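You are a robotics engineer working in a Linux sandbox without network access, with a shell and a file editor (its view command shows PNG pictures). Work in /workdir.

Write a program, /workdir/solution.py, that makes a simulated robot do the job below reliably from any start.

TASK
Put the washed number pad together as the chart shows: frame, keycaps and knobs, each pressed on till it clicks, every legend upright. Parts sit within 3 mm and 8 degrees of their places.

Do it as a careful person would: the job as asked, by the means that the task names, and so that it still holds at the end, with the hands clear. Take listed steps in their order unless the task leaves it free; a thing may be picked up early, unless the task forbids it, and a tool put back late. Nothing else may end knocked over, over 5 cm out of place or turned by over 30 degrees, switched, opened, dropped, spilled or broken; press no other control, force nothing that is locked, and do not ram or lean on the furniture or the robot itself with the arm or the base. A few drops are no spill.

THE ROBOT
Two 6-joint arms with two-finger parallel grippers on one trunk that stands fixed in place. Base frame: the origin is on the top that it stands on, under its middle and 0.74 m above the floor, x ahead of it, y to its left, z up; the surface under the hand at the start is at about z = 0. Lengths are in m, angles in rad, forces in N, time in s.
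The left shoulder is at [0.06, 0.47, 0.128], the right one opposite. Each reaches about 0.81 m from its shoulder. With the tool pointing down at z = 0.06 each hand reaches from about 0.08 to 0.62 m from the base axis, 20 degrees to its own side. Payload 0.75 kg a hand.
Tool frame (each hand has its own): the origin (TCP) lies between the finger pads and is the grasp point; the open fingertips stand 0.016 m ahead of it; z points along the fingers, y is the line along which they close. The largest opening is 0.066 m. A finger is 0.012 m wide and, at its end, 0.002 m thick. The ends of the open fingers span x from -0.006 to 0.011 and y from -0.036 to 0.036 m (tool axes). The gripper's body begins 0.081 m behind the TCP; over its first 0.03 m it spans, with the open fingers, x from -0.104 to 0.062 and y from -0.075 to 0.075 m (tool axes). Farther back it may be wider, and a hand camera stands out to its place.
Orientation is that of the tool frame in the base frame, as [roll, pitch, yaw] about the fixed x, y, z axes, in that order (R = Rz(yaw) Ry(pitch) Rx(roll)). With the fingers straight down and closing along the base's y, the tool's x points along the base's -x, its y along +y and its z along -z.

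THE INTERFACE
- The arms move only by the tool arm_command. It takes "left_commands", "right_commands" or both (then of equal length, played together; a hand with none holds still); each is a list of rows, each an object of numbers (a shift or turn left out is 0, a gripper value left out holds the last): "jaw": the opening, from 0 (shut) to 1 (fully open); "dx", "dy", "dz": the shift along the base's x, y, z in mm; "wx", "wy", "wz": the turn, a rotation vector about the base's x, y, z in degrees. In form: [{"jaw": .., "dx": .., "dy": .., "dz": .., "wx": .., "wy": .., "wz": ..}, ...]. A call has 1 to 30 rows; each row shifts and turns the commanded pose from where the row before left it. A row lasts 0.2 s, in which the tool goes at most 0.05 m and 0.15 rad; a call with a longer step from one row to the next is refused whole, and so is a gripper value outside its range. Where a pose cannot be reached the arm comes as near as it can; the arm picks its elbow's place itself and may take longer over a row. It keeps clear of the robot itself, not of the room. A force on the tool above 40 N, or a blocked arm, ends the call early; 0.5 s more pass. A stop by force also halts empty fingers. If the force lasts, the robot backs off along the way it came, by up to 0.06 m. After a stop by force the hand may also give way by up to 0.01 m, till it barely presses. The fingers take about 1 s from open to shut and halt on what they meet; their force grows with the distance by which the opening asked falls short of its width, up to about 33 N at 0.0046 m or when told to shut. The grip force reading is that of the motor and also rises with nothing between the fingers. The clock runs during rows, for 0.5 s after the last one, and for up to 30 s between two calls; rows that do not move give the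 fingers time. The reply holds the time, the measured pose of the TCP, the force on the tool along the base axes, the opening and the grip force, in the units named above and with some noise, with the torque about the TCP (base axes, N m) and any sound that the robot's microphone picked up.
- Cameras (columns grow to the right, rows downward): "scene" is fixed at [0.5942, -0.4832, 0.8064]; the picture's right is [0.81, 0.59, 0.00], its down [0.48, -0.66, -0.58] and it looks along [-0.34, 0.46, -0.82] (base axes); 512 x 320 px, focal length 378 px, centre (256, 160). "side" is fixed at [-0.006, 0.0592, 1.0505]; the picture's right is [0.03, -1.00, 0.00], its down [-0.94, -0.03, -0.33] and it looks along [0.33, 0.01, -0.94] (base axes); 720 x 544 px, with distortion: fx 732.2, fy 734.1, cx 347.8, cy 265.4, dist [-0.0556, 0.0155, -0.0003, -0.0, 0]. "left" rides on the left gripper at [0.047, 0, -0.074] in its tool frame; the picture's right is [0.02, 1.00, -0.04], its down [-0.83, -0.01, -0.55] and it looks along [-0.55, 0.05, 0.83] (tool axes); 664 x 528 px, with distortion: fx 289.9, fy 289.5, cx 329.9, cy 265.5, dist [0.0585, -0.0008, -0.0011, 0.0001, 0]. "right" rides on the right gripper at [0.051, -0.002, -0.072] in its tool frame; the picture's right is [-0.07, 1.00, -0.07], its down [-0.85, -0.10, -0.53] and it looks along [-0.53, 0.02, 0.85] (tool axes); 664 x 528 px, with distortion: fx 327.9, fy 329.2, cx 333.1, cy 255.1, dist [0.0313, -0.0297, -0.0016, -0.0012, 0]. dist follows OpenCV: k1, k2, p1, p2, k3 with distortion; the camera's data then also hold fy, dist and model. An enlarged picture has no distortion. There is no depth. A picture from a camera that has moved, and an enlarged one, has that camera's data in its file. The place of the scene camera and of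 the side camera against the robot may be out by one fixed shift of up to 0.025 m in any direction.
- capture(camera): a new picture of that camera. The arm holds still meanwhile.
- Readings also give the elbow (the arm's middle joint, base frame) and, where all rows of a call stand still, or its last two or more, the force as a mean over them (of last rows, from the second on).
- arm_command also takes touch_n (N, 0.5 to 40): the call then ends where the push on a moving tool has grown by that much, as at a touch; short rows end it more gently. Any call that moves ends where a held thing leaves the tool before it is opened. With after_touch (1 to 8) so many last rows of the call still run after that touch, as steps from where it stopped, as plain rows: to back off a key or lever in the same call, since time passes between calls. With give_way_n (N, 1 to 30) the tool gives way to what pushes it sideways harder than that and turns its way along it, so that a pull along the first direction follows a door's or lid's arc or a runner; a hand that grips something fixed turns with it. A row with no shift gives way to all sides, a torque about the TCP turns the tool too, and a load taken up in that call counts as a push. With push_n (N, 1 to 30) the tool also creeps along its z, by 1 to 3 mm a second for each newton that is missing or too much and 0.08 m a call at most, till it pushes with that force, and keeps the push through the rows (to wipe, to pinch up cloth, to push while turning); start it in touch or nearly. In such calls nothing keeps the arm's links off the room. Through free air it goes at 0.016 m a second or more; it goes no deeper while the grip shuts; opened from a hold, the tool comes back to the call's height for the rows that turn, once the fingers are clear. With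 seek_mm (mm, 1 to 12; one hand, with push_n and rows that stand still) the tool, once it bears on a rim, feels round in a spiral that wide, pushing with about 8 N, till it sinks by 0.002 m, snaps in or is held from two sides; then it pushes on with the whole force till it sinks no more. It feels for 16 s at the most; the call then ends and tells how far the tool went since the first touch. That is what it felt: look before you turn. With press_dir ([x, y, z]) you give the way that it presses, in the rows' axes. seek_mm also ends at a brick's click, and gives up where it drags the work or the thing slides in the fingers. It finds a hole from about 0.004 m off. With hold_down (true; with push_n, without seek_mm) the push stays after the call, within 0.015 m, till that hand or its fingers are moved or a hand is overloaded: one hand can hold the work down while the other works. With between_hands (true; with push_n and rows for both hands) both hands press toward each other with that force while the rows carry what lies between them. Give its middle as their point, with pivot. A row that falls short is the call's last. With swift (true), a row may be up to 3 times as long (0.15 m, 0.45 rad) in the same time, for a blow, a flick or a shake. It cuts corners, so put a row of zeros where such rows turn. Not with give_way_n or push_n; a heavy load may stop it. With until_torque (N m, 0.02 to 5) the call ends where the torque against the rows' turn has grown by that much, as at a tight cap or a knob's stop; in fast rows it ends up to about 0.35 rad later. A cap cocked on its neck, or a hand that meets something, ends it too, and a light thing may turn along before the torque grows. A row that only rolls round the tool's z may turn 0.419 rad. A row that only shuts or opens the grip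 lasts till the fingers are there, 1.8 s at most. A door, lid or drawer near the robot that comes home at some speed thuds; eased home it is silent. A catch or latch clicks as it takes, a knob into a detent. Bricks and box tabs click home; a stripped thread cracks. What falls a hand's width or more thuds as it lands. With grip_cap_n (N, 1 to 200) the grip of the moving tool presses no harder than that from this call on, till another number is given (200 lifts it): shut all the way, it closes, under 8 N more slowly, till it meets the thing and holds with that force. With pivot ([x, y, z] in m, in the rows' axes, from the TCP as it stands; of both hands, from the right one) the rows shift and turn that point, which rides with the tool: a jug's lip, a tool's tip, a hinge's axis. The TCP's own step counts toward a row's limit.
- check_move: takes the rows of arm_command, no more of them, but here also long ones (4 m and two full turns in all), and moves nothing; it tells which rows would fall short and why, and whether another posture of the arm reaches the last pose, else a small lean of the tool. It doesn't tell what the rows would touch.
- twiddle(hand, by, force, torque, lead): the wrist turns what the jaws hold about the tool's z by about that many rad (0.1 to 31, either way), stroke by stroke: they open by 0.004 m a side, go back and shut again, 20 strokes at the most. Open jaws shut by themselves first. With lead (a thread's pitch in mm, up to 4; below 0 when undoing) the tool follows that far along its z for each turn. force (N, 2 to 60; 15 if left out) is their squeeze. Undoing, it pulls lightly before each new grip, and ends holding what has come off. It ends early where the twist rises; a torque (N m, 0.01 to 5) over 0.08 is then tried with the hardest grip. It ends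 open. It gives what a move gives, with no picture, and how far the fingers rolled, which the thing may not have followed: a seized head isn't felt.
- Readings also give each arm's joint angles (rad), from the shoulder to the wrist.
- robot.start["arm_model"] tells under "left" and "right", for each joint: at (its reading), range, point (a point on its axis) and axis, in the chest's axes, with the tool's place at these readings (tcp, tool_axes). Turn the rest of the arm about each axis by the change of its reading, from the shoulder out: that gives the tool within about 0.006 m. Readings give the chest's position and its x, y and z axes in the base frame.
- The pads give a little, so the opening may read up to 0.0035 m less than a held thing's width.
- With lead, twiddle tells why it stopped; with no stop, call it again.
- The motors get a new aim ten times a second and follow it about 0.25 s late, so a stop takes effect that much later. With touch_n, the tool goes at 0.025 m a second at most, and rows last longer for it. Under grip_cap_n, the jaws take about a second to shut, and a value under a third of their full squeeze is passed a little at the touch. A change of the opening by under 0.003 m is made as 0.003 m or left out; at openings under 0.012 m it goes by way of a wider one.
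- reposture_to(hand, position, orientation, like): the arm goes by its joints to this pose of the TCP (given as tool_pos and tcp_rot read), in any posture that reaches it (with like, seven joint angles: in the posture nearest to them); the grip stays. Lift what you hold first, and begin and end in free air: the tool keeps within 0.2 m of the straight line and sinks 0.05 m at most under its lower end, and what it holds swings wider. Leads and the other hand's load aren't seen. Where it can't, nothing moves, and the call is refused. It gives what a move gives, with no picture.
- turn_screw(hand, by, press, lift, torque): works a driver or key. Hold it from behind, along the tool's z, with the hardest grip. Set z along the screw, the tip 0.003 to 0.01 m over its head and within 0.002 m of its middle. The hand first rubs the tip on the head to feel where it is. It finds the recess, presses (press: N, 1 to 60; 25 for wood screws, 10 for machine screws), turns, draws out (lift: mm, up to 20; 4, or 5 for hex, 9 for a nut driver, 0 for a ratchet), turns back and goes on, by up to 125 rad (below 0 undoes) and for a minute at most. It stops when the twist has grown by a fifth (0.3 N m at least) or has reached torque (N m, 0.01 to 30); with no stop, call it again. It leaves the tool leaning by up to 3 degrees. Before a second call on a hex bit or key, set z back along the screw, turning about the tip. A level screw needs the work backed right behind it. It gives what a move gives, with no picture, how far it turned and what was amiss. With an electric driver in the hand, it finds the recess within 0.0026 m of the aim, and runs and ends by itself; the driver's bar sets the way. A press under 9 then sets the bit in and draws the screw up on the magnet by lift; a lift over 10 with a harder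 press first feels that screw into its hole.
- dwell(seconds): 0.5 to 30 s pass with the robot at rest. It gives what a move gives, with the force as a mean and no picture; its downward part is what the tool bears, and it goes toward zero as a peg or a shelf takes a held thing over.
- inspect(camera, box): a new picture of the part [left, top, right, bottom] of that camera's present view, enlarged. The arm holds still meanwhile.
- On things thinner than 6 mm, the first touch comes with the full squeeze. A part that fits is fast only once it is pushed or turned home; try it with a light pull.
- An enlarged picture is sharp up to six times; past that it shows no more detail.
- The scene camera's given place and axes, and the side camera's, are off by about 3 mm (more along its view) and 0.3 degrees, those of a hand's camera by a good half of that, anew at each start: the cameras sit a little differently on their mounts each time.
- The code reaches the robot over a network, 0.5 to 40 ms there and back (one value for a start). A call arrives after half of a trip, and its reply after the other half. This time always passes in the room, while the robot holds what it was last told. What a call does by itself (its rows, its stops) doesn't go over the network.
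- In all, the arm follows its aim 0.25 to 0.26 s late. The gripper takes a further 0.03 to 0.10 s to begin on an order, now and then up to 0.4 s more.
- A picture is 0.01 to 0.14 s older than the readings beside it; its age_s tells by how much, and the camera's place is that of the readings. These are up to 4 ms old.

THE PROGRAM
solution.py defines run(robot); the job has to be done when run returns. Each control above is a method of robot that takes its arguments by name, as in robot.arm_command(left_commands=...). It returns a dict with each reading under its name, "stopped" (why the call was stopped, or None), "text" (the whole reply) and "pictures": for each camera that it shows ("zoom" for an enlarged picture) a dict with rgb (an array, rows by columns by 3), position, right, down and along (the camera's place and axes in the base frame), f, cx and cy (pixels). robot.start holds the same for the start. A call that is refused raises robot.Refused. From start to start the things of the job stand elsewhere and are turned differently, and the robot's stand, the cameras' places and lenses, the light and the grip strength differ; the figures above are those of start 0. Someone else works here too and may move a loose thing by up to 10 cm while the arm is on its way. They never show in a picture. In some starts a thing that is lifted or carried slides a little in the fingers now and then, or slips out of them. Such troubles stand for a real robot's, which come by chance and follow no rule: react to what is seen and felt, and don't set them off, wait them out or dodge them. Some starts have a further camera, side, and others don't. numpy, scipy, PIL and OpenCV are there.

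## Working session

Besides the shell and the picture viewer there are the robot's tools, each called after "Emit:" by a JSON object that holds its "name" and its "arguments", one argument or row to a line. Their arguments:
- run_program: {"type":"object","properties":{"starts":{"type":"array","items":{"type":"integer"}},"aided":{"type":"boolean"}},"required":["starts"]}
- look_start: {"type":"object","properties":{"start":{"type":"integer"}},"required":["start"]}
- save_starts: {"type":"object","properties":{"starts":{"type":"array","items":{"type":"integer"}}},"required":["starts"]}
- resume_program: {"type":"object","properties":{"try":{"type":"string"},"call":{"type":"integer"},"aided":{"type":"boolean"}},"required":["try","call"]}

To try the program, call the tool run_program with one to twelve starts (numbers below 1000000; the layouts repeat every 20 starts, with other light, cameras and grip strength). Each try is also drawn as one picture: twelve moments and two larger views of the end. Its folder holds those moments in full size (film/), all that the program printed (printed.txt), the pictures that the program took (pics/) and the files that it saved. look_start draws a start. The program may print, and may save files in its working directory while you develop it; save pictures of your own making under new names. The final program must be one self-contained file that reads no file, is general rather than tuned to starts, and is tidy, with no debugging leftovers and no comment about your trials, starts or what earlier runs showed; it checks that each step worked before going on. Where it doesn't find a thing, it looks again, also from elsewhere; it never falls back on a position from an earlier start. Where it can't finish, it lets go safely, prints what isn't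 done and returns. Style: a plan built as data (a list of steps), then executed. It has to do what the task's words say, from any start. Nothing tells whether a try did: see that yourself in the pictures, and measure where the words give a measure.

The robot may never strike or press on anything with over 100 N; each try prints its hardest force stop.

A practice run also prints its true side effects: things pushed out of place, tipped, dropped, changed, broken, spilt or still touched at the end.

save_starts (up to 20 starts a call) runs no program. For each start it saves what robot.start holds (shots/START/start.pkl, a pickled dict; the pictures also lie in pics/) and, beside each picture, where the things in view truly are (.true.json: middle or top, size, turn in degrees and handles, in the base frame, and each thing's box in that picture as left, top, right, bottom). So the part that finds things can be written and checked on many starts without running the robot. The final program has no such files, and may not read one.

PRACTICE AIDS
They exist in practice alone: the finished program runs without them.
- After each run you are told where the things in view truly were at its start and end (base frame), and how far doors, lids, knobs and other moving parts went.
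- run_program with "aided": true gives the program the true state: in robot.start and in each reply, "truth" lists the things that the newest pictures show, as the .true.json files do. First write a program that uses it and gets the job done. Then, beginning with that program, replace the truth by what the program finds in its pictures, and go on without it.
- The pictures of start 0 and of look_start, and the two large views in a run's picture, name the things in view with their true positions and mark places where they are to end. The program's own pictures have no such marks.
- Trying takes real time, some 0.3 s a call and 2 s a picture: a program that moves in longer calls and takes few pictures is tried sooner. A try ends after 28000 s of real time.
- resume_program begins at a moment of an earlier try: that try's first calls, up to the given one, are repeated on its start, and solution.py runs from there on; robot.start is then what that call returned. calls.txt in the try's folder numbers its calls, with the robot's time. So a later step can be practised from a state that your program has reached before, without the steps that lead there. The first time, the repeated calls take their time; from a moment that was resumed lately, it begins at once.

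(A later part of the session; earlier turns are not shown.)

```bash
cd /workdir && sed -n 278,296p src/d_aparts.py; cat src/e_room.py src/f_survey.py
```

```text
        return pose(R, -np.r_[(self.corners() @ R.T).mean(0)[:2], (self.corners() @ R.T)[:, 2].min()])


def pad_shape(unit, seated=()):
    """The pad's edges with these parts on it. Its origin is the middle of the keys, on the plate."""
    shape, names = Shape(), [part.name for part in seated]
    for part in seated:
        shape.join(part.outline, part.place())
    if "frame" not in names:
        shape.loop(oblong(-38.9, 38.9, -48.4, 48.4, 0) * unit).loop(oblong(-48.6, 48.6, -57.2, 80.8, -1.1) * unit)
    for key, (column, row) in KEYS.items():
        if key not in names:
            shape.loop((oblong(-3.25, 3.25, -2.8, 2.8, 6) + [(column - 1.5) * PITCH, (2 - row) * PITCH, 0]) * unit)
    for name, centre in SHAFTS.items():
        if "frame" in names and name not in names:
            shape.loop(ring(1.3, 16.6, centre, 6) * unit)
    return shape


# ---------------------------------------------------------------- keeping clear

class Room:
    """What stands in the arms' way: the chart, the walls, the camera pole, the arms' own bases, and the pad."""

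    POLE = np.array([0.02, 0.0])
    CHART_SLOPE = 60 * DEG
    WAYS = ring(1, n=72)[np.r_[0:4, 50:72]]

    def __init__(self):
        self.table = 0.0
        self.chart, self.chart_width = None, 0.0
        self.bounds = np.ones(len(self.WAYS))
        self.pad = None

    def from_chart(self, points):
        if self.chart is None:
            return np.ones(points.shape[:-1])
        x, y, z = np.moveaxis(act(inv(self.chart), points), -1, 0)
        sides = np.array([z * np.cos(self.CHART_SLOPE) - x * np.sin(self.CHART_SLOPE),
                          abs(y) - self.chart_width / 2, z - 0.63 * self.chart_width])
        return sides.max(0)

    def from_walls(self, points):
        """Walls may stand beyond the table, ahead and to the right; a sill may jut out over its far edge."""
        return (self.bounds - 0.05 * self.WAYS[:, 0] - points @ self.WAYS.T).min(-1)

    def from_robot(self, arm, points):
        def from_post(middle, radius, height):
            return np.maximum(norm(points[..., :2] - middle) - radius, points[..., 2] - height)

        leaning = self.POLE - np.maximum(points[..., 2:] - 0.1, 0) * [0.2, 0]
        return np.min([from_post(self.POLE, 0.045, 0.11), from_post(leaning, 0.03, 1),
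                       from_post(arm.shoulder[:2], 0.075, 0.17)], 0)

    def from_pad(self, points):
        if self.pad is None:
            return np.ones(points.shape[:-1])
        return (abs(act(inv(self.pad), points) - [0, 0.012, -0.03]) - [0.05, 0.07, 0.05]).max(-1)

    def clearances(self, arm, q, load=()):
        """How far hand, forearm and load (points in the tool frame) are from furniture, the robot and the pad."""
        points = act(arm.fk(q), np.vstack([HAND, *load]))
        forearm = np.linspace(*arm.elbow_and_wrist(q), 6)
        furniture = min(self.from_chart(points).min(), self.from_chart(forearm).min() - 0.04, self.from_walls(points).min())
        return np.array([furniture, self.from_robot(arm, points).min(), self.from_pad(points).min()])

    def routes(self, arm, start, goal, load=()):
        """Yields free paths between two postures: round the shoulder, with ever larger detours."""
        def polar(q):
            x, y, z = act(arm.fk(q), TIP) - arm.shoulder
            return np.array([q[0] + wrap(np.arctan2(y, x) - q[0]), np.hypot(x, y), z])

        def along(u, detour):
            heading, radius, z = a + (b - a) * u
            out, up, ahead = np.array(detour) * np.sin(np.pi * min(2 * u, 2 - 2 * u, 0.5))
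            R = arm.fk(start + (goal - start) * u)[:3, :3]
            return pose(R, arm.shoulder + rz(heading) @ [radius + out, 0, z] + [ahead, 0, up]) @ shift(*-TIP)

        a, b = polar(start), polar(goal)
        ends = np.minimum(self.clearances(arm, start, load), self.clearances(arm, goal, load))
        wanted = np.minimum(ends - 2 * MM, [0.03, 0.025, 0.008])
        detours = itertools.product((0, -0.03, -0.07, -0.12, -0.2, 0.04, 0.1), (0, 0.02, 0.05, 0.1, 0.2), (0, 0.1, 0.2))
        shares = np.linspace(0, 1, 33)
        for detour in sorted(detours, key=lambda detour: np.abs(detour) @ [1, 2, 1.5]):
            postures = (arm.ik(along(u, detour)) for u in shares[1:-1])
            if all(arm.reaches(q, 0.5) and np.all(self.clearances(arm, q, load) > wanted) for q in postures):
                poses = [along(u, detour) for u in shares]
                rows = np.cumsum([0] + [max(norm((B - A)[:3, 3]) / 0.036, norm(rotvec(B[:3, :3] @ A[:3, :3].T)) / 0.13)
                                        for A, B in zip(poses, poses[1:])])
                count = int(rows[-1]) + 1
                stops = np.r_[np.arange(1, count), count - np.array([0.4, 0.1, 0])] * rows[-1] / count
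                yield [arm.ik(along(u, detour)) for u in np.interp(stops, rows, shares)]

    def route(self, arm, T, load=(), then=()):
        """The first free path to T that the robot itself accepts, also with the poses that are to follow."""
        for _, path in zip(range(4), self.routes(arm, arm.joints(), arm.ik(T), load)):
            if arm.accepts([arm.fk(q - arm.offsets) for q in path + [arm.ik(after) for after in then]]):
                return path
        return None


# ---------------------------------------------------------------- finding things from above

def tint(rgb):
    """How red and how blue each pixel is against its green."""
    logs = np.log(rgb + 6)
    return logs[..., ::2] - logs[..., 1:2]


def disc(radius):
    return cv2.getStructuringElement(cv2.MORPH_ELLIPSE, (2 * int(radius) + 1,) * 2)


class Mosaic:
    """Views laid together on a level plane. `red` and `blue` are tints against the table's."""

    GRAIN = 2 * MM

    def __init__(self, views, z):
        x, y = np.meshgrid(np.arange(-0.1, 0.72, self.GRAIN), np.arange(-0.62, 0.62, self.GRAIN), indexing="ij")
        self.points = np.dstack([x, y, np.full_like(x, z)])
        layers, steepest = np.zeros((*x.shape, 3), np.float32), np.zeros(x.shape)
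        for view in views:
            px = view.project(self.points)
            steep = sample(view.clear, px, cv2.BORDER_CONSTANT) / norm(view.pose[:3, 3] - self.points)
            better = steep > steepest
            rgb = view.rgb
            own = np.dstack([tint(cv2.blur(rgb, (3, 3))) - view.arm.table_tint, cv2.dilate(rgb[..., 0], disc(2))])
            layers[better] = sample(own, px)[better]
            steepest[better] = steep[better]
        self.red, self.blue, self.glow = np.moveaxis(layers, -1, 0)
        self.bare = (steepest > 0) & (self.red + self.blue < 0.17) & (self.red < 0.3)
        self.covered = (steepest > 0) & ~self.bare

    def peak(self, score):
        at = np.unravel_index(score.argmax(), score.shape)
        return score[at], self.points[at]

    def switches(self):
        """How plainly a field of small red spots on a dark ground shows, and its middle."""
        spots = (self.red > 0.7) & (cv2.morphologyEx(self.glow, cv2.MORPH_TOPHAT, disc(3)) > 0.3 * self.glow)
        return self.peak(cv2.GaussianBlur(spots.astype(np.float32), (0, 0), 0.03 / self.GRAIN))

    def chart(self):
        """The pose of the middle of the chart's lower edge, and its width, or None."""
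        row, column = np.indices(self.bare.shape, np.float32)
        before_print = np.roll(cv2.blur((self.red > 0.7).astype(np.float32), (60, 50)), -25, 0) > 0.02
        before_print = (0.6 + 0.4 * before_print) * (self.points[..., 0] > 0.25)
        best = (0.2, None)
        for slope in np.tan(np.arange(-30, 30.1, 0.5) * DEG):
            skewed = np.dstack([column, row - slope * self.points[..., 1] / self.GRAIN])
            bare, covered = (sample(mask.astype(np.float32), skewed, cv2.BORDER_CONSTANT) for mask in (self.bare, self.covered))
            edge = np.mean([np.roll(bare, n, 0) * np.roll(covered, -n, 0) for n in (1, 2, 4, 7, 10, 13)], 0)
            score, middle = self.peak(cv2.blur(edge, (200, 1), borderType=cv2.BORDER_CONSTANT) * before_print)
            if score > best[0]:
                best = (score, slope, middle, np.roll(covered, -5, 0)[self.points[:, 0, 0] == middle[0]])
        if best[1] is None:
            return None
        _, slope, middle, behind = best
        _, labels = cv2.connectedComponents(cv2.morphologyEx((behind > 0.5).astype(np.uint8), cv2.MORPH_CLOSE, np.ones((1, 5))))
        y = self.points[0, :, 1]
        ends = y[np.isin(labels[0], labels[0, abs(y - middle[1]) < 0.18]) & (labels[0] > 0)][[0, -1]]
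        ends = np.clip(ends, middle[1] + np.array([-0.26, 0.2]), middle[1] + np.array([-0.2, 0.26]))
        centre = [middle[0] - slope * ends.mean(), ends.mean(), middle[2]]
        return pose(rz(np.arctan(slope)), centre), np.ptp(ends) * np.hypot(1, slope)

    def table_bounds(self):
        """How far the bare table is seen to reach along each of Room.WAYS."""
        bare = cv2.morphologyEx(self.bare.astype(np.uint8), cv2.MORPH_OPEN, disc(6))[::3, ::3] > 0
        return (self.points[::3, ::3][bare] @ Room.WAYS.T).max(0)

    def frame(self, frame, allowed):
        """The rough pose of the blue frame, or None."""
        blue = ((self.blue - np.maximum(self.red, 0) > 0.3) & allowed).astype(np.float32)
        found = []
        for yaw in np.arange(0, 360, 6) * DEG:
            stencil = np.zeros((121, 121), np.float32)
            for loop, value in ((frame.outer * 1.15, -0.4), (frame.outer, 1), (frame.window, -0.4)):
                cv2.fillConvexPoly(stencil, np.round((loop @ rz(yaw).T)[:, 1::-1] / self.GRAIN + 60).astype(np.int32), value)
            score, middle = self.peak(cv2.filter2D(blue, -1, stencil / (stencil > 0).sum(), borderType=cv2.BORDER_CONSTANT))
            found.append((score, pose(rz(yaw), middle)))
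        score, T = max(found, key=lambda item: item[0])
        return T if score > 0.35 else None

    def blobs(self, allowed):
        """Places where a small part may lie: small things on the table, and small bright ones on anything else."""
        bright = self.glow > 1.7 * cv2.morphologyEx(self.glow, cv2.MORPH_OPEN, disc(7)) + 5
        places = []
        for mask, least in ((cv2.morphologyEx(self.covered.astype(np.uint8), cv2.MORPH_OPEN, disc(1)), 30),
                            (cv2.dilate((bright & self.covered).astype(np.uint8), disc(1)), 8)):
            _, _, stats, centres = cv2.connectedComponentsWithStats(mask * allowed)
            for area, (column, row) in zip(stats[:, 4], centres):
                if least < area < 400:
                    place = self.points[0, 0] + np.array([row, column, 0]) * self.GRAIN
                    if all(norm(place - other) > 14 * MM for other in places):
                        places.append(place)
        return places


def identify(view, place, parts, radius):
    """Which of these caps and knobs stands upright near that place: (how surely, part, pose), or None."""
    found, outlines = [], {}
    for part in parts:
        if isinstance(part, Cap):
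            kind = tuple(part.stretch)
            if kind not in outlines:
                yaws = np.arange(0, 180 if any(kind) else 90, 6) * DEG
                outlines[kind] = locate(view, part.outline, shift(*place), yaws, radius)[0]
            likeness, T = part.read(view, outlines[kind])
            found.append((likeness, part, T))
        else:
            T, share = locate(view, part.rim, shift(*place), [0], radius)
            found.append((min(share, part.likeness(view, T)) - 0.15, part, T))
    sureness, part, T = max(found, key=lambda item: item[0])
    return (sureness, part, at_height(view, T, place[2], part.height)) if sureness > 0.6 else None
```

```bash
cd /workdir && cat src/g_bench.py src/i_run.py
```

```text
# ---------------------------------------------------------------- the bench: where things are

class Bench:
    """Both arms, the room, and what is known of the pad and the loose parts."""

    LOOKOUTS = [(0.25, 0), (0.36, 0), (0.36, -17), (0.36, -32), (0.14, 0), (0.03, 0)]

    def __init__(self, robot):
        self.arms = left, right = Arm(robot, "left"), Arm(robot, "right")
        left.other, right.other = right, left
        self.room, self.unit, self.parts = Room(), 0.97 * MM, {}
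        self.parked, self.unknown = set(), []

    def move(self, arm, T, gap=None, load=()):
        """Goes to T. If there is no free way from here, it first goes back the way it came."""
        path = self.room.route(arm, T, load)
        if path is None and arm.way_back:
            arm.follow(arm.straight(arm.fk(arm.way_back[0])) + arm.way_back)
            path, arm.way_back = self.room.route(arm, T, load), []
        if path is None:
            raise Trouble(f"the {arm.name} arm has no free way")
        arm.travel(path, gap)

    def park(self, arm):
        if arm not in self.parked:
            self.move(arm, hold([0.28, arm.shoulder[1] * 0.92, 0.22], 0), WIDE)
            self.parked.add(arm)

    def use(self, arm):
        self.park(arm.other)
        if arm in self.parked and not arm.pinned:
            arm.pin_aim()
        self.parked.discard(arm)

    def nearest(self, point):
        return min(self.arms, key=lambda arm: norm(arm.shoulder - point))

    def lookout(self, arm, x, lean, aside=0.24):
        return hold([x, np.sign(arm.shoulder[1]) * aside, 0.27], 0, lean * DEG)

    def wake(self):
        for arm in self.arms:
            arm.line(self.lookout(arm, *self.LOOKOUTS[0]), WIDE)
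            arm.pin_aim()
            for aside in (0.15, 0.3, 0.2):
                if arm.find_fingertips():
                    break
                arm.line(self.lookout(arm, 0.3, 0, aside))

    def overview(self, aside=0.24):
        """Pictures of the whole table, by both arms."""
        views = []
        for arm in self.arms:
            self.use(arm)
            own = []
            for x, lean in self.LOOKOUTS:
                self.move(arm, self.lookout(arm, x, lean, aside), WIDE)
                own += arm.look_round()
            arm.table_tint = np.median(np.vstack([tint(v.rgb[::8, ::8][v.clear[::8, ::8] > 0]) for v in own]), 0)
            views += own
        return views

    def peer(self, arm, point, distance, yaw=None, margin=0.02):
        """Brings the camera to that distance from a point, as nearly over it as the arm can. Tells whether it could."""
        self.use(arm)
        heading = np.arctan2(*(point - arm.shoulder)[1::-1])
        yaw = -arm.joints()[5] if yaw is None else yaw
        options = [(tilt + 0.3 * abs(turn), way, tilt * DEG, turn * DEG) for tilt in (0, 12, 24, 36, 48, 60)
                   for way in heading + np.arange(8 if tilt else 1) * np.pi / 4 for turn in (0, 25, -25, 60, -60, 120, -120, 180)]
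        for _, way, tilt, turn in sorted(options):
            R = rz(way) @ rot([0, -tilt, 0]) @ rz(heading + yaw + turn - way) @ rot([0, np.pi, 0])
            T = pose(R, point) @ shift(*-arm.lens[:3, 3]) @ shift(0.14 * distance, 0, -distance)
            q = arm.ik(T)
            if arm.reaches(q) and self.room.clearances(arm, q)[:2].min() > margin and T[0, 3] > -0.02:
                path = self.room.route(arm, T)
                if path:
                    arm.travel(path)
                    return True
        return False

    def spot_pad(self, views):
        """Finds the bare pad from above, to a centimetre or two."""
        spots = {arm: Mosaic([v for v in views if v.arm is arm], 0.025).switches() for arm in self.arms}
        middle = max(spots.values(), key=lambda spot: spot[0])[1] - 0.007 * UP
        for arm in (self.nearest(middle), self.nearest(middle).other):
            if self.peer(arm, middle, 0.33, 0, 0.04):
                pad = self.bare_pad(arm.look(middle + ring(0.12)), shift(*middle), 0.06, 180)
                if pad is not None:
                    return level(pad)
        return None

    def bare_pad(self, view, guess, radius, turn):
        """The pose of the bare pad in a view whose own pose is only roughly known, or None."""
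        shape = pad_shape(self.unit)
        for factor in (1, 0.88, 1.12):
            T, _ = locate(view, shape, farther(view, guess, factor, 0), np.arange(-turn, turn + 1, 5) * DEG, radius, 0.05, 0.06)
            for _ in range(3):
                T, share = fit([view], shape, T, 4 * doubts(0.06), (12, 8, 5, 3))
            if share > 0.85:
                return T
        return None

    def calibrate(self):
        """Looks at the pad from many sides, and solves for the joints' offsets and the pad's pose and size."""
        sights, pad = [], self.room.pad
        for number, arm in enumerate(self.arms):
            guess, doubt = pad, 0.04
            for distance, yaw in ((0.26, 0), (0.2, -80), (0.17, -150), (0.15, 0), (0.17, 75), (0.2, 150)):
                if self.peer(arm, pad[:3, 3], distance, yaw * DEG, 0.04):
                    view = arm.look(act(guess, ring(0.075 + doubt, 0, (0, 0.012))))
                    seen = self.bare_pad(view, guess, doubt, 15)
                    if seen is not None:
                        sights.append((number, view.joints, inv(view.pose) @ seen))
                        guess, doubt = seen, 0.025
        if len(sights) < 4:
            raise Trouble("the pad doesn't show clearly")

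        def misses(x):
            truth = pad @ pose(rz(x[15]), x[12:15])
            found = [x[:12] / np.tile([0.004, 0.005, 0.005, 0.02, 0.02, 0.1], 2)]
            for number, joints, seen in sights:
                arm = self.arms[number]
                camera = arm.fk(joints + x[6 * number:6 * number + 6]) @ arm.lens
                off = inv(truth) @ camera @ pose(seen[:3, :3], seen[:3, 3] * (1 + x[16]))
                found += [off[:3, 3] / (0.4 * MM), rotvec(off[:3, :3]) / 0.003]
            return np.concatenate(found)

        x = least_squares(misses, np.zeros(17), loss="soft_l1", x_scale="jac").x
        self.arms[0].offsets, self.arms[1].offsets = x[:6], x[6:12]
        self.unit *= 1 + x[16]
        self.room.pad = pad @ pose(rz(x[15]), x[12:15])
        self.room.table = self.room.pad[2, 3] - PLATE_HEIGHT * self.unit

    def map_room(self, views):
        mosaic = Mosaic(views, self.room.table)
        self.room.bounds, chart = mosaic.table_bounds(), mosaic.chart()
        if chart:
            self.room.chart, self.room.chart_width = chart

    def survey(self):
        self.wake()
        for aside in (0.24, 0.15, 0.3):
            views = self.overview(aside)
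            self.map_room(views)
            self.room.pad = self.spot_pad(views)
            if self.room.pad is not None:
                break
        else:
            raise Trouble("the pad isn't to be seen")
        self.calibrate()
        for view in views:
            view.pose = view.arm.fk(view.joints + view.arm.offsets) @ view.arm.lens
        self.map_room(views)
        parts = [Frame(self.unit), *(Cap(key, self.unit) for key in KEYS), *(Knob(name, self.unit) for name in SHAFTS)]
        self.parts = {part.name: part for part in parts}
        self.take_stock(views)

    def seated(self, but=None):
        return [part for part in self.parts.values() if part.seated and part is not but]

    def loose(self):
        return [part for part in self.parts.values() if not part.seated]

    def sorts(self):
        return [self.parts[name] for name in (*KEYS, "left knob")]

    def take_stock(self, views):
        """Notes where the loose parts stand, and where other small things lie, from pictures of the whole table."""
        room, frame = self.room, self.parts["frame"]
        mosaic = Mosaic(views, room.table + 8 * MM)
        allowed = (room.from_chart(mosaic.points) > 0) & (room.from_pad(mosaic.points) > 0)
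        for part in self.loose():
            part.pose = None
        T = None if frame.seated else mosaic.frame(frame, allowed)
        if T is not None:
            frame.pose = shift(z=-8 * MM) @ T
            allowed &= frame.distance(T, mosaic.points) > 2 * MM
        allowed &= (room.from_walls(mosaic.points) > -0.02) & (mosaic.points[..., 0] > -0.04)
        for arm in self.arms:
            allowed &= room.from_robot(arm, mosaic.points) > 0
        places, sightings = [place - 8 * MM * UP for place in mosaic.blobs(allowed)], []
        for place in places:
            showing = [view for view in views if view.shows(place + ring(15 * MM)).all()]
            for view in sorted(showing, key=lambda view: norm(view.pose[:3, 3] - place))[:2]:
                sighting = identify(view, place, self.sorts(), 8 * MM)
                sightings += [sighting] if sighting else []
                if sighting and sighting[0] > 0.9:
                    break
        for _, part, T in sorted(sightings, key=lambda item: -item[0]):
            self.note_part(part, T)
        self.unknown = [place for place in places if self.room_round(place[None], None) > 3 * MM and place[0] > -0.01
                        and min(room.from_chart(place), *(room.from_robot(arm, place) for arm in self.arms)) > 0.01]

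    def note_part(self, part, T):
        alike = [self.parts[name] for name in SHAFTS] if part.name in SHAFTS else [part]
        missing = [part for part in alike if part.pose is None]
        if missing and self.room_round(T[None, :3, 3], None) > 0:
            missing[0].pose = level(T)

    def room_round(self, points, but, names=None):
        """How far these points are from all parts (of these names) but one, seen from above."""
        return min([part.distance(part.pose, points).min() for part in map(self.parts.get, names or self.parts)
                    if part is not but and part.pose is not None], default=1.0)

    def examine(self, part, guesses):
        """Looks closely near these poses. Notes the parts that stand there; returns a toppled one like this, or None."""
        room, best = self.room, (0.25, None)
        for T in guesses:
            place, near = T[:3, 3], self.nearest(T[:3, 3])
            arm = next((arm for arm in (near, near.other) if self.peer(arm, place, 0.17)), None)
            view = arm and arm.look(place + ring(0.045))
            sighting = view and identify(view, place, self.sorts(), 15 * MM)
            if sighting:
                self.note_part(*sighting[1:])
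            for toppled in part.other_faces() if view and not sighting else ():
                sureness, toppled.pose = toppled.find(view, T, 15 * MM, 180)
                middle = toppled.pose[None, :3, 3]
                if min(*room.from_pad(middle), *room.from_chart(middle), self.room_round(middle, None)) > 0:
                    best = max(best, (sureness, toppled), key=lambda item: item[0])
            if part.pose is not None:
                return None
            if best[0] > 0.55:
                break
        return best[1]

    def note_pad(self, pad):
        self.room.pad = pad
        for part in self.seated():
            part.pose = pad @ shift(*part.place())

    def see_pad(self, arm, part=None, radius=8 * MM, turn=4):
        """Measures the pad from where the arm is; `part` may hide some of it. Tells whether it was there."""
        view = arm.look(act(self.room.pad, ring(0.085 + radius, 0.01, (0, 0.012))))
        for solid in part.solids if part else ():
            view.hide(act(part.pose, solid + unit(solid - solid.mean(0)) * 1.5 * MM))
        pad, share = locate(view, pad_shape(self.unit, self.seated(part)), level(self.room.pad),
                            np.arange(-turn, turn + 1, 4) * DEG, radius, 0.04 * (turn < 30))
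        if share > 0.6:
            self.note_pad(pad)
        return share > 0.6

    def search_pad(self, arm):
        for yaw in (0, 90, -60):
            if self.peer(arm, self.room.pad[:3, 3], 0.34, yaw * DEG) and self.see_pad(arm, None, 0.12, 180):
                return
        raise Trouble("the pad isn't to be seen")


PLAN = [
    ("survey",),
    ("mount", "frame"),
    ("require", "frame"),
    *(("mount", key) for key in KEYS),
    ("check", list(KEYS)),
    *(("mount", knob) for knob in SHAFTS),
    ("check", ["frame", *SHAFTS]),
]


def run(robot):
    job = Job(robot)
    try:
        for step, *arguments in PLAN:
            getattr(job, step)(*arguments)
    except Trouble as trouble:
        print(trouble)
    finally:
        job.finish()
```

```bash
cd /workdir && cat src/h_job.py
```

```text
# ---------------------------------------------------------------- the job

class Grip:
    """A way to hold a part: `tool` is the tool's pose in the part's frame."""

    def __init__(self, part, arm, point, yaw, width, lean=0.0, roll=0.0):
        self.part, self.arm, self.width, self.lean, self.roll = part, arm, width, lean, roll
        self.rise = abs(np.sin(lean)) * part.lean_rise - abs(roll) * 4 * MM
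        self.tool = hold(point + self.rise * UP, yaw, lean, roll)
        self.take_cost = self.seat_cost = np.inf
        self.seat_turn, self.taken_at = 0.0, part.pose

    def height(self):
        """How high on the part the fingers end."""
        return act(self.tool, TIP)[2] - self.rise

    def fingers(self, T, spare):
        return act(T @ self.tool, [TIP + [x, side * (self.width / 2 + spare), 0] for side in (-1, 1) for x in (-0.006, 0.006)])


class Job(Bench):
    LEANS = np.array([0, 10, -10, 18, -18, 26, -26, 35, -35, 45, -45]) * DEG
    ROLL = 5 * DEG
    TRIES = 8

    def __init__(self, robot):
        super().__init__(robot)
        self.random, self.held = np.random.default_rng(0), None

    # -------- choosing how to hold a part

    def strain(self, arm, T):
        """How awkward it is to work at T; infinite where it can't be done."""
        q = arm.ik(T)
        if not (arm.reaches(q) and arm.reaches(arm.ik(hover(T)), 0.8)):
            return np.inf
        furniture, body, _ = self.room.clearances(arm, q)
        if min(furniture, act(T, BODY)[:, 2].min() - self.room.table) < 6 * MM or body < -15 * MM:
            return np.inf
        return max(0, 0.03 - furniture) / 0.008 + max(0, 0.03 - body) / 0.012 + max(0, 0.6 - q[2]) * 4

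    def effort(self, grip, at):
        """How awkward a grip is with the part standing on the table at that pose."""
        T = at @ grip.tool
        if self.room.from_pad(act(T, BODY)).min() < 0:
            return np.inf
        crowded = self.room_round(grip.fingers(at, 7 * MM), grip.part) < 2.5 * MM
        return self.strain(grip.arm, T) + 3 * crowded + 2 * (self.room.from_pad(act(T, HAND)).min() < 0)

    def can_reach(self, arm, T, spare=0.0):
        """Near its own body, the robot has the last word."""
        if self.room.clearances(arm, arm.ik(T))[1] > 0.04:
            return True
        self.use(arm)
        nearer = shift(*-spare * unit(arm.from_body(T))) @ T
        return self.room.route(arm, hover(T), then=[nearer, shift(z=-4 * MM) @ nearer]) is not None

    def grips(self, part, skews=(0,)):
        """All ways to hold a part. Where a finger has to go between two caps, the hand rolls away from the other one."""
        grips = []
        for point, yaw, width, cost in part.grips():
            tips = Grip(part, None, point, yaw, width).fingers(part.seat(self.room.pad, part.rests), 4 * MM)
            tight = [int(part.name in KEYS and self.room_round(tip, part, KEYS) < 0) for tip in tips.reshape(2, 2, 3)]
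            for arm, lean, skew in itertools.product(self.arms, self.LEANS, skews):
                grips.append(Grip(part, arm, point, yaw + skew * DEG, width, lean, (tight[1] - tight[0]) * self.ROLL))
                self.rate(grips[-1], skew, cost + 1.2 * sum(tight) ** 3)
        return grips

    def rate(self, grip, skew, cost):
        """Notes how awkward a grip is where the part stands, and at its seat."""
        part, arm, pad = grip.part, grip.arm, self.room.pad
        grip.take_cost = self.effort(grip, part.pose) + abs(grip.lean) / (25 * DEG) + abs(skew) / 15
        for turn in () if skew else part.turns:
            T = part.seat(pad, part.rests) @ pose(rz(turn)) @ grip.tool
            in_view = act(inv(pad) @ T, [0.035, 0, 0.016]) - [0, 0.012, 0]
            total = self.strain(arm, T) + cost + abs(grip.lean) / (10 * DEG) + norm(in_view[:2]) / 0.06
            if total < grip.seat_cost:
                grip.seat_cost, grip.seat_turn = total, turn

    def seat_tool(self, part, grip, z):
        return part.seat(self.room.pad, z) @ pose(rz(grip.seat_turn)) @ grip.tool

    def choose(self, part):
        """The grip to take a part with, and the pose to lay it down at first, if it can't go straight to its seat."""
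        def first(grips, cost, *places):
            ranked = sorted((grip for grip in grips if cost(grip) < np.inf), key=lambda g: cost(g) + self.doubt(part))
            return next((grip for spare in (8 * MM, 0) for grip in ranked[:40]
                         if all(self.can_reach(grip.arm, place(grip), spare) for place in places)), None)

        def takes(grip):
            return part.pose @ grip.tool

        def seats(grip):
            return self.seat_tool(part, grip, part.home)

        grips = self.grips(part)
        direct = first(grips, lambda grip: grip.take_cost + grip.seat_cost, takes, seats)
        best = min(grip.take_cost for grip in grips) + min(grip.seat_cost for grip in grips)
        if direct and direct.take_cost + direct.seat_cost < best + 3:
            return direct, None
        taking = (first(grips, lambda grip: grip.take_cost, takes)
                  or first(self.grips(part, (15, -15, 30, -30, 45)), lambda grip: grip.take_cost, takes))
        spot = self.free_spot(part, taking, sorted(grips, key=lambda grip: grip.seat_cost)[:4]) if taking else None
        if spot is not None:
            return taking, spot
        if direct:
            return direct, None
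        raise Trouble(f"no arm can bring {part.name} to its place")

    def doubt(self, part):
        """A random cost that grows with each failure, so that a retry goes about it differently."""
        return self.random.uniform(0, 0.7 * part.failures)

    def free_spot(self, part, grip, next_grips=()):
        """A clear pose on the table where this grip can leave the part and one of the next grips can take it."""
        room, found = self.room, []
        others = np.vstack([act(other.pose, other.corners()) for other in self.loose()
                            if other is not part and other.pose is not None] + [room.pad[:3, 3], *self.unknown])
        for x, y, yaw in np.ndindex(17, 29, 12):
            T = pose(rz(yaw * 30 * DEG), [0.1 + 0.02 * x, 0.02 * y - 0.28, room.table])
            outline = np.vstack([act(T, part.corners()), grip.fingers(T, 0.01)])
            free = min(part.distance(T, others).min(), room.from_pad(outline).min() - 0.005,
                       room.from_chart(outline).min() - 0.02, room.from_robot(grip.arm, outline).min() - 0.02)
            if free > 6 * MM:
                stretch = max(norm((act(T @ g.tool, TIP) - g.arm.shoulder)[:2]) for g in (grip, *next_grips[:1]))
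                found.append((max(0, 0.03 - free) / 0.008 + max(0, stretch - 0.5) / 0.03
                              + norm(T[:3, 3] - part.pose[:3, 3]) / 0.3, T))
        best = (np.inf, None)
        for cost, T in sorted(found, key=lambda item: item[0])[:1200]:
            if cost < best[0]:
                cost += self.effort(grip, T)
                cost += min([self.effort(g, T) + g.seat_cost - next_grips[0].seat_cost for g in next_grips], default=0)
                best = min(best, (cost, T), key=lambda item: item[0])
        return best[1]

    # -------- handling a part

    def see(self, arm, part, radius, turn, held=False):
        """Measures a part near where it should be. Tells whether it was there."""
        view = arm.look(act(part.pose, ring(part.radius() + radius, part.height / 2)), SQUEEZE * held)
        T = part.measure(view, part.pose, radius, turn, 1 - UP if held else UP / 2)
        part.pose = part.pose if T is None else T
        return T is not None

    def see_in_hand(self, part, grip):
        arm = grip.arm
        expected = part.pose = arm.tool() @ inv(grip.tool)
        if arm.gap() < grip.width / 3 or not self.see(arm, part, 6 * MM, 8, True):
            raise Trouble(f"{part.name} isn't in the hand as it should be")
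        grip.tool = inv(part.pose) @ arm.tool()
        if abs(yaw_of(inv(expected) @ part.pose)) > 45 * DEG:
            raise Trouble(f"{part.name} is turned otherwise than it seemed")

    def take(self, part, grip):
        arm, expected = grip.arm, part.pose
        self.use(arm)
        self.move(arm, hover(expected @ grip.tool), grip.width + 14 * MM)
        if not self.see(arm, part, 12 * MM, 10):
            if not (self.peer(arm, expected[:3, 3], 0.15 + part.radius()) and self.see(arm, part, 0.04, 15)):
                part.pose = None
            raise Trouble(f"{part.name} isn't where it was")
        if abs(yaw_of(inv(expected) @ part.pose)) > 15 * DEG:
            raise Trouble(f"{part.name} is turned otherwise than it seemed")
        planned, height, T = grip.tool, grip.height(), shift(z=0.3 * MM) @ level(part.pose) @ grip.tool
        arm.line(above(T))
        arm.line(shift(z=MM) @ T)
        for attempt in range(5):
            if attempt:
                arm.open_to(grip.width + 5 * MM)
                self.held, T = None, level(part.pose) @ planned
            self.close_on(part, grip, T)
            if -1.2 * MM < (grip.height() - height) / (1 + 0.2 * attempt) < 0.7 * MM:
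                break
        arm.withdraw(T)

    def close_on(self, part, grip, T):
        arm = grip.arm
        arm.settle(T, 0.9 * MM, 0.6 * MM, tries=5)
        if arm.miss(T)[2] < -3 * MM:
            raise Trouble(f"the fingers don't get down beside {part.name}")
        arm.open_to(0)
        if arm.gap() < grip.width / 3:
            raise Trouble(f"the fingers missed {part.name}")
        self.held, grip.tool = grip, inv(level(part.pose)) @ arm.tool()
        self.see_in_hand(part, grip)

    def carry(self, part, grip, T):
        self.move(grip.arm, hover(T), load=[act(inv(grip.tool), part.corners())])

    def let_go(self, grip):
        """Opens just enough and lifts gently. A finger between two caps is rolled clear, and rocked if it sticks."""
        arm, T = grip.arm, grip.arm.tool()
        free_side = np.array([0, -np.sign(grip.roll), 0])
        pivot = TIP + free_side * grip.width / 2

        def swung(rock):
            return T @ pose(rot([-1.4 * grip.roll, rock, 0]), pivot + 0.8 * MM * free_side) @ shift(*-pivot)

        arm.open_to(max(arm.gap() + SQUEEZE + 1.2 * MM, 12.2 * MM))
        self.held = None
        if grip.roll:
            arm.line(swung(0))
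        for rock in np.array([0, 6, -6, 8, -8]) * DEG:
            arm.line(shift(z=6 * MM) @ swung(rock))
            if arm.miss(swung(rock))[2] < -3 * MM:
                break
        arm.withdraw(swung(0), grip.width + 18 * MM)

    def lay_down(self, part, grip, spot):
        self.carry(part, grip, spot @ grip.tool)
        grip.arm.line(shift(z=5 * MM) @ spot @ grip.tool)
        grip.arm.press(spot @ grip.tool, 2)
        self.let_go(grip)
        part.pose = spot
        if not self.see(grip.arm, part, 12 * MM, 45):
            part.pose = None

    def turn_up(self, toppled):
        """Takes a toppled part with the hand leaning one way, and lays it down leaning the other. Returns where.

        Where no arm can lean so, it only moves the part to where one can.
        """
        grips = [Grip(toppled, arm, point, yaw, width, lean) for point, yaw, width, _ in toppled.grips()
                 for arm in self.arms for lean in self.LEANS]
        turning = [grip for grip in grips if grip.tool[0, 2] < -0.5]
        for grip in grips:
            self.rate(grip, 0, 0)
            grip.seat_cost = 0.0
        for grip in sorted(grips, key=lambda grip: grip.take_cost - 5 * (grip in turning) + self.doubt(toppled)):
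            if grip.take_cost < np.inf and self.can_reach(grip.arm, toppled.pose @ grip.tool):
                self.take(toppled, grip)
                if grip in turning:
                    grip.tool = toppled.tipped_back(72 * DEG) @ grip.tool
                spot = self.free_spot(toppled, grip, () if grip in turning else turning)
                if spot is not None:
                    self.lay_down(toppled, grip, spot)
                    return spot
                break
        raise Trouble(f"no arm can turn {toppled.name} upright")

    def line_up(self, part, grip, scatter):
        """Brings the held part right over its seat. Tells whether the pad was where it should be."""
        arm, aside = grip.arm, shift(*self.random.uniform(-scatter, scatter, 2))
        self.carry(part, grip, self.seat_tool(part, grip, 2 * MM))
        for looks_at, settles_at in [(None, None), *part.approach]:
            if looks_at:
                arm.line(self.seat_tool(part, grip, looks_at))
                arm.settle(self.seat_tool(part, grip, looks_at), 1.8 * MM, 3 * MM, tries=3)
            self.see_in_hand(part, grip)
            if not self.see_pad(arm, part):
                return False
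            if settles_at:
                arm.settle(aside @ self.seat_tool(part, grip, settles_at), 0.5 * MM, 1.2 * MM, inv(grip.tool)[:3, 3])
        return True

    def set_on_seat(self, part, grip):
        """Pushes the held part onto its seat. It lets go only after a click, or where the part is seen to sit on it."""
        arm, snaps = grip.arm, grip.arm.snaps
        for attempt in range(6):
            if not self.line_up(part, grip, 0.2 * MM * attempt):
                arm.withdraw(arm.tool())
                self.search_pad(arm)
                continue
            T, lowest = self.seat_tool(part, grip, part.rests - part.travel), arm.tool()[2, 3]
            if arm.snaps == snaps and norm(arm.miss(T, inv(grip.tool)[:3, 3])[:2]) < 2 * MM:
                lowest = arm.press(T, part.push, part.leeway)
            part.seated = part.fast = arm.snaps > snaps
            sunk = lowest < T[2, 3] + part.leeway
            if part.fast or (sunk and (attempt >= 2 or not part.clicks_in_hand)):
                if part.travel:  # with the key down, an opening finger would jam against the frame or the next cap
                    rise = lowest + 0.8 * part.travel - arm.tool()[2, 3]
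                    arm.settle(shift(z=rise) @ arm.tool(), 1.2 * MM, 1 * MM, tries=3)
                if part.fast or not part.clicks_in_hand or self.sits_in_hand(part, grip):
                    self.let_go(grip)
                    return self.look_over(arm, part)
            arm.withdraw(T)
        raise Trouble(f"{part.name} doesn't go onto its seat")

    def sits_in_hand(self, part, grip):
        self.see_in_hand(part, grip)
        return self.see_pad(grip.arm, part) and self.on_seat(part, part.pose, 0.9 * MM, 0.7 * MM)

    def look_over(self, arm, part):
        """Checks that a part sits on its seat, the right way round."""
        if not (self.sits(arm, part) or self.look_again(arm, part)):
            part.pose, part.seated, part.fast = None, False, False
            raise Trouble(f"{part.name} isn't on its seat")

    def look_again(self, arm, part):
        self.search_pad(arm)
        return any(self.peer(arm, act(self.room.pad, part.place()), 0.1 + 1.5 * part.radius(), yaw * DEG)
                   and self.sits(arm, part) for yaw in (0, 120))

    def sits(self, arm, part):
        part.pose = self.room.pad @ shift(*part.place())
        if not self.see_pad(arm, part, 12 * MM):
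            return False
        part.pose = self.room.pad @ shift(*part.place())
        part.seated = self.see(arm, part, 6 * MM, 10) and self.on_seat(part, part.pose, 1.6 * MM, part.leeway + 0.5 * MM)
        return part.seated

    def on_seat(self, part, T, sideways, height):
        off = inv(part.seat(self.room.pad, part.rests)) @ T
        upright = len(part.turns) > 1 or abs(yaw_of(off)) < 8 * DEG
        return upright and norm(off[:2, 3]) < sideways and off[2, 3] < height

    def press_on(self, part):
        """Presses on a seated part with the fingertips, harder and harder. Tells whether it clicked."""
        def tool(z):
            return part.seat(self.room.pad, z) @ on_part

        options = []
        for arm in self.arms:
            for point, yaw, gap, cost in part.presses():
                for lean in self.LEANS:
                    on_part = hold(point - rz(yaw) @ rot([0, lean, 0]) @ [np.sign(lean) * 6 * MM, 0, 0], yaw, lean)
                    turn = norm(arm.ik(tool(part.rests)) - arm.joints())
                    total = cost + self.strain(arm, tool(part.home)) + abs(lean) / (10 * DEG) + turn / 3 + self.doubt(part)
                    options += [(total, arm, on_part, gap)] if total < np.inf else []
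        for _, arm, on_part, gap in sorted(options, key=lambda option: option[0]):
            if self.can_reach(arm, tool(part.home - part.travel)):
                break
        else:
            raise Trouble(f"no arm can press on {part.name}")
        self.use(arm)
        self.move(arm, hover(tool(part.rests)), gap)
        if not self.see_pad(arm):
            self.search_pad(arm)
            raise Trouble("the pad wasn't where it should be")
        snaps = arm.snaps
        arm.line(tool(part.rests + 5 * MM))
        arm.settle(tool(part.rests + 3 * MM), 1.2 * MM, 2 * MM, tries=4)
        arm.press(tool(part.rests - part.travel), 34, part.leeway + 2 * MM)
        arm.withdraw(tool(part.home), max(gap, 40 * MM))
        part.fast |= arm.snaps > snaps
        self.look_over(arm, part)
        return arm.snaps > snaps

    def mend(self, arm):
        """A pop tells that a part has come loose: presses on those nearest to it till one clicks again."""
        place = arm.pops.pop()
        suspects = sorted(self.seated(), key=lambda part: part.distance(part.pose, place))[:5]
        for part in suspects:
            self.look_over(arm, part)
        any(self.press_on(part) for part in suspects)

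    def recover(self):
        """Lays down what is still held, and gets the hands into free air."""
        grip = self.held
        if grip and grip.part.fast:
            self.let_go(grip)
        for arm in set(self.arms) - self.parked:
            if not arm.pinned or act(arm.tool(), TIP)[2] < self.room.table + 0.05:
                arm.withdraw(arm.tool())
        if self.held and grip.arm.gap() < grip.width / 3:
            self.held, grip.part.pose, grip.part.lost_at = None, None, act(grip.arm.tool(), TIP)
        elif self.held:
            spot = self.free_spot(grip.part, grip)
            self.lay_down(grip.part, grip, grip.taken_at if spot is None else spot)

    def search(self, part):
        """Looks for a part all over the table. If it doesn't stand there, it may have fallen over."""
        for aside in (0.24, 0.15):
            self.take_stock(self.overview(aside))
            guesses = [shift(*place) for place in sorted(self.unknown, key=lambda place: norm(place - part.lost_at))[:8]]
            for _ in range(7):
                toppled = part.pose is None and self.examine(part, guesses)
                if not toppled:
                    break
                guesses = [self.turn_up(toppled)]
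            if part.pose is not None:
                return
        if not self.look_again(self.nearest(self.room.pad[:3, 3]), part):
            part.pose = None
            raise Trouble(f"{part.name} isn't to be seen")

    # -------- the steps

    def advance(self, part):
        """Does the next thing that a part needs, by the state that it was last seen in."""
        if part.pose is None:
            self.search(part)
        elif part.seated:
            if not self.press_on(part):
                raise Trouble(f"{part.name} didn't click")
        else:
            grip, spot = self.choose(part)
            self.take(part, grip)
            if spot is None:
                self.set_on_seat(part, grip)
            else:
                self.lay_down(part, grip, spot)

    def mount(self, name):
        part, upset = self.parts[name], False
        for _ in range(2 * self.TRIES):
            try:
                if upset:
                    self.recover()
                upset = False
                for arm in self.arms:
                    while arm.pops:
                        self.mend(arm)
                if part.fast or part.failures >= self.TRIES:
                    return
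                self.advance(part)
            except Trouble as trouble:
                print(trouble)
                part.failures, upset = part.failures + 1, True

    def check(self, names):
        """Looks at these parts once more from above, and tries again with any that isn't fast in its place."""
        arm = self.nearest(self.room.pad[:3, 3])
        self.search_pad(arm)
        for part in (self.parts[name] for name in names):
            if part.fast and not (self.sits(arm, part) or self.look_again(arm, part)):
                part.pose, part.fast = None, False
        for name in names:
            self.parts[name].failures = 0
            self.mount(name)

    def require(self, name):
        if not self.parts[name].fast:
            raise Trouble(f"the rest can't go on before the {name}")

    def finish(self):
        """Leaves the hands empty and clear, and tells what isn't done."""
        for _ in range(3):
            try:
                self.recover()
                for arm in self.arms:
                    self.park(arm)
                break
            except Trouble as trouble:
                print(trouble)
        undone = [name for name in ("frame", *KEYS, *SHAFTS) if name not in self.parts or not self.parts[name].fast]
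        print("Not done: " + ", ".join(undone) if undone else "The number pad is together.")
```

```bash
cd /workdir && cat dev/dbg.py dev/x8.py dev/x13.py dev/show.py; ls runs/029_start37 | head; grep -n "knob" runs/029_start37/notes.txt | tail -40
```

```text
# ---- development layer
import zlib, pickle, time, traceback
class Spy:
    def __init__(s,robot):
        s._r=robot; s.start=robot.start; s.Refused=robot.Refused; s.log=[]; s.n=0; s.truth=robot.start.get('truth'); s.tag=None; s.f=open('notes.txt','w')
    def __getattr__(s,name):
        def call(**k):
            r=getattr(s._r,name)(**k); s.n+=1
            if r.get('truth'): s.truth=r['truth']
            extra=[l for l in r['text'].split('\n') if not l.startswith(('t:','left_','right_','chest','taken','stops so far','head pan')) and 'joints allow' not in l and 'times;' not in l]
            if (extra or r['stopped']) and not (name=='check_move' and 'short' not in r['text']): note('  ',name,r['stopped'],extra)
            s.log.append(dict(n=s.n,name=name,tag=s.tag,args=k,read={a:b for a,b in r.items() if a not in('pictures','truth')},pic={c:{a:b for a,b in p.items() if a!='rgb'} for c,p in r.get('pictures',{}).items()}))
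            return r
        return call
    def thing(s,name): return [t for t in s.truth if t['name'].startswith(name)][0]
def fmt(a):
    if isinstance(a,np.ndarray): return '['+' '.join('%.1f'%v for v in a.ravel())+']'
    return '%.2f'%a if isinstance(a,(float,np.floating)) else str(a)
def note(*a): SPY.f.write('[%d] '%SPY.n+' '.join(map(fmt,a))+'\n'); SPY.f.flush()
def six(T): return np.r_[T[:3,3]/MM,rotvec(T[:3,:3])/DEG]
_look=Arm.picture
def look(self,*a,**k):
    v=_look(self,*a,**k); v.entry=SPY.log[-1]; v.entry.update(pose=v.pose.copy(),tool=self.tool(),q=self.joints()-self.offsets,lens=self.lens.copy(),arm=self.name,gap=self.gap(),fits=[]); return v
Arm.picture=look
_fit=fit
def fit(views,shape,T,*a,**k):
    T,share=_fit(views,shape,T,*a,**k)
    for v in views: v.entry['fits'].append((dict(vars(shape)),T,share)); v.entry['clear']=zlib.compress(v.clear.tobytes()); v.entry['pose']=v.pose.copy()
    return T,share
_settle=Arm.settle
def settle(self,T,*a,**k):
    n=SPY.n; p=k.get('point',TIP); b=self.miss(T,p); _settle(self,T,*a,**k); note('    settle',b/MM,'->',self.miss(T,p)/MM,rotvec(T[:3,:3]@self.tool()[:3,:3].T)/DEG,SPY.n-n)
Arm.settle=settle
_run=run
def run(robot):
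    global SPY
    SPY=Spy(robot); t0=time.time()
    try: _run(SPY)
    except Exception: note(traceback.format_exc()); print(traceback.format_exc()[-600:])
    note('real',time.time()-t0,'cpu',time.process_time())
    dump()
_ls=least_squares
def least_squares(*a,**k):
    r=_ls(*a,**k); note('cal',r.x[:12]/DEG,r.x[12:15]/MM,r.x[15]/DEG,r.x[16]*100,'n',(len(r.fun)-12)//6,'rms',r.fun[12:].reshape(-1,6).std(0)); return r
LAST=[0]
_locate=locate
def locate(view,shape,T,*a,**k):
    P,s=_locate(view,shape,T,*a,**k)
    LAST[0]=s
    if SPY.tag is None and s<.8: note('   loc',len(shape.ends),s,six(inv(T)@P))
    return P,s
_print=print
def print(*a): note('!!',*a)
def wrapm(cls,name,pre=None,post=None):
    f=getattr(cls,name)
    def g(self,*a,**k):
        if pre: pre(self,*a)
        r=f(self,*a,**k)
        if post: post(self,r,*a)
        return r
    setattr(cls,name,g)
def _job(s,*a):
    global JOB; JOB=s; s.cur=None
wrapm(Job,'survey',_job)
def dump(): pickle.dump(dict(log=SPY.log,start={k:v for k,v in SPY.start.items() if k!='pictures'}),open('log.pkl','wb'))
def _mount(s,n): SPY.tag=n; s.cur=s.parts[n]; note('=====',n,'t',time.process_time())
wrapm(Job,'mount',_mount)
def _stock0(s,V):
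    s._tag=SPY.tag; SPY.tag='quiet'
    for v in V: v.entry.update(pose=v.pose.copy(),tag='tile' if s._tag is None else 'tile%d'%SPY.n,tint=v.arm.table_tint,unit=s.unit,table=s.room.table,room=dict(vars(s.room)))
def _stock1(s,r,V):
    SPY.tag=s._tag; note('stock missing',[p.name for p in s.loose() if p.pose is None],'s',s.unit/MM,'unknown',*[p[:2]/MM for p in s.unknown])
    for v in V: v.entry['fits']=[]
wrapm(Job,'take_stock',_stock0,_stock1)
wrapm(Job,'choose',None,lambda s,r,p:note('choose',r[0].arm.name,'at',p.pose[:3,3]/MM,'pt',act(r[0].tool,TIP)/MM,'lean %d'%(r[0].lean/DEG),'cost',r[0].take_cost,r[0].seat_cost,None if r[1] is None else r[1][:2,3]/MM))
def rel(arm): return six(inv(JOB.cur.seat(JOB.room.pad,0)@pose(rz(JOB.held.seat_turn)))@arm.tool()@inv(JOB.held.tool))
def force(arm): return rz(-arm.joints()[0])@arm.read('wrist_force')
wrapm(Arm,'bear',None,lambda s,r,T,f,*a:note('    bear',f,rz(-s.joints()[0])@-s.miss(T)/MM,'F',force(s)))
wrapm(Arm,'press',None,lambda s,r,T,f,*a:note('    pressed',rz(-s.joints()[0])@-s.miss(T)/MM,'F',force(s),'drift',s.drift/DEG))
wrapm(Arm,'open_to',None,lambda s,r,g:note('    gap',g/MM,s.gap()/MM))
wrapm(Job,'on_seat',None,lambda s,r,p,T,*a:note('  on_seat',r,six(inv(p.seat(s.room.pad,0))@T)*np.r_[[MM/s.unit]*3,1,1,1]))
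def _see0(s,arm,p,*a): s._was=p.pose
wrapm(Job,'see',_see0,lambda s,r,arm,p,*a:note('   see',r,six(inv(s._was)@p.pose),'share',LAST[0]))
def _pad0(s,*a): s._was=s.room.pad
wrapm(Job,'see_pad',_pad0,lambda s,r,*a:note('   pad',r,six(inv(s._was)@s.room.pad),'share',LAST[0]))
wrapm(Job,'see_in_hand',None,lambda s,r,p,g:note('   held',act(g.tool,TIP)/MM,'roll',g.tool[2,1]/DEG))
def _lg(s,g):
    if isinstance(s.cur,Cap) and s.cur.fast:
        try: s.see_in_hand(s.cur,g)
        except Trouble: pass
wrapm(Job,'let_go',_lg)
_find=Toppled.find
def find(s,v,T,*a):
    r=_find(s,v,T,*a); note('    find',r[0],six(inv(T)@r[1]),'h',s.height/MM); v.entry.update(what=s.name,place=T[:3,3],unit=s.unit); return r
Toppled.find=find
wrapm(Job,'examine',None,lambda s,r,p,T:note('examine',r and r.height/MM,p.pose is not None))
wrapm(Job,'take',lambda s,p,g:isinstance(p,Toppled) and note('take',g.arm.name,g.tool[0,2],g.take_cost))
def _chk(s,n): SPY.tag='check'; note('===== check t',time.process_time())
wrapm(Job,'check',_chk)
wrapm(Job,'finish',None,lambda s,r:_print('not fast',[p.name for p in s.parts.values() if not p.fast]))
Job.TRIES=4
_search=Job.search
def search(s,p):
    try: _search(s,p)
    except Trouble: raise RuntimeError('lost '+p.name)
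Job.search=search
def run(robot):
    J=restore(robot); SPY.tag='x'
    for name,n in (('left knob',2),('right knob',1),('0',1),('2',2)):
        part=J.cur=J.parts[name]; T=part.pose; part.pose=None; note('===== spoil',name)
        for k in range(n):
            t=Toppled(part,0,-k*(90 if 'knob' in name else 99.3),0 if 'knob' in name and not k else 180); t.pose=T
            try: T=J.turn_up(t)
            except Trouble as e: print(e); J.recover(); break
    for name in ('0','2','9','left knob','right knob'):
        part=J.cur=J.parts[name]; note('===== seek',name)
        for k in range(3):
            try:
                if part.pose is None: J.search(part)
            except Trouble as e: print(e); part.failures+=1; J.recover()
    _print([n for n,p in J.parts.items() if p.pose is None])
from t import *
# show.py RUN COLS WIDTH n n n ...  (n with suffix r = raw)
D=load(sys.argv[1]); E={e['n']:e for e in D['log']}; L=[]
for a in sys.argv[4:]:
    n=int(a.rstrip('r'))
    while 'p' not in E[n]: n-=1
    e=E[n]; v=mkview(e['p'],e.get('pose')); items=[]
    if e.get('fits') and not a.endswith('r'):
        v.clear=np.frombuffer(zlib.decompress(e['clear']),np.uint8).reshape(v.clear.shape); last={}
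        for d,T,sh in e['fits']:
            S=Shape(); S.__dict__.update(d); k=len(S.ends)
            if k not in last or sh>last[k][2]-.05: last[k]=(S,T,sh)
        items=[x[:2] for x in last.values()]
    im=draw(v,items,min(2.2,230/np.percentile(v.rgb,98))); cv2.putText(im,str(n),(5,28),0,1,(0,255,255),2); L.append(im)
w=int(sys.argv[3]); mont(L,int(sys.argv[2]),'/workdir/v/m.png',w,int(w*528/664))
calls.txt
film
film.png
log.pkl
notes.txt
pics
printed.txt
solution.py
1:[1] ===== spoil left knob
34:[48] ===== spoil right knob
90:[202] stock missing ['9', '2', '0', 'left knob', 'right knob'] s 0.95 unknown [243.2 -220.2] [242.2 -62.6] [253.6 101.6] [339.3 -282.2] [366.0 -282.0] [429.0 -19.7] [512.3 449.5] [533.5 463.1] [554.5 432.0] [560.4 383.2] [578.5 350.4] [-2.7 608.2] [12.2 370.2] [20.8 600.7] [82.7 368.4] [114.9 591.6] [113.6 611.8] [137.1 588.6] [227.6 616.3] [245.9 584.9] [320.2 608.3] [354.5 577.5] [387.6 596.1] [429.4 -1.0] [449.8 601.8] [441.6 577.7]
164:[395] stock missing ['9', '2', 'left knob', 'right knob'] s 0.95 unknown [243.4 -220.2] [242.3 -62.5] [339.1 -282.0] [366.0 -282.0] [429.0 -18.4] [532.9 461.3] [550.6 447.0] [556.7 419.9] [577.9 348.4] [12.6 370.4] [-2.3 608.3] [8.3 586.0] [22.2 602.1] [76.0 368.1] [99.9 368.2] [115.0 593.0] [113.1 611.8] [137.0 591.4] [160.7 -576.8] [225.9 615.9] [247.9 584.9] [323.9 610.0] [356.0 576.0] [354.9 592.6] [385.8 597.3] [448.3 602.1] [439.1 574.3]
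182:[489] stock missing ['2', 'left knob', 'right knob'] s 0.95 unknown [243.4 -220.9] [339.7 -283.0] [366.0 -281.0] [429.3 -18.9] [467.9 285.8] [514.0 569.0] [500.5 340.3] [8.3 371.5] [17.0 551.2] [86.1 371.5] [129.7 539.6] [166.8 -548.9] [432.1 563.9] [429.8 4.0] [586.8 285.4]
287:[712] ===== seek left knob
288:[712] ===== seek right knob
289:[775] stock missing ['left knob', 'right knob'] s 0.95 unknown [242.8 -219.8] [339.4 -282.0] [428.7 -20.1] [544.2 445.9] [577.7 349.2] [-3.5 607.6] [10.6 369.8] [22.9 603.2] [39.1 368.3] [90.6 368.5] [114.5 590.8] [114.9 612.5] [136.8 590.1] [230.8 616.0] [249.5 584.5] [325.9 607.9] [356.5 591.4] [384.0 598.5] [416.0 570.0] [447.2 602.2]
309:[872] stock missing ['left knob', 'right knob'] s 0.95 unknown [242.3 -260.8] [340.0 -283.0] [429.1 -19.7] [500.1 341.2] [511.6 568.7] [559.5 381.7] [7.9 370.1] [13.6 549.6] [39.5 368.7] [94.8 372.2] [130.9 542.4] [162.0 -542.6] [430.6 564.2] [429.8 4.0] [583.6 285.4]
```

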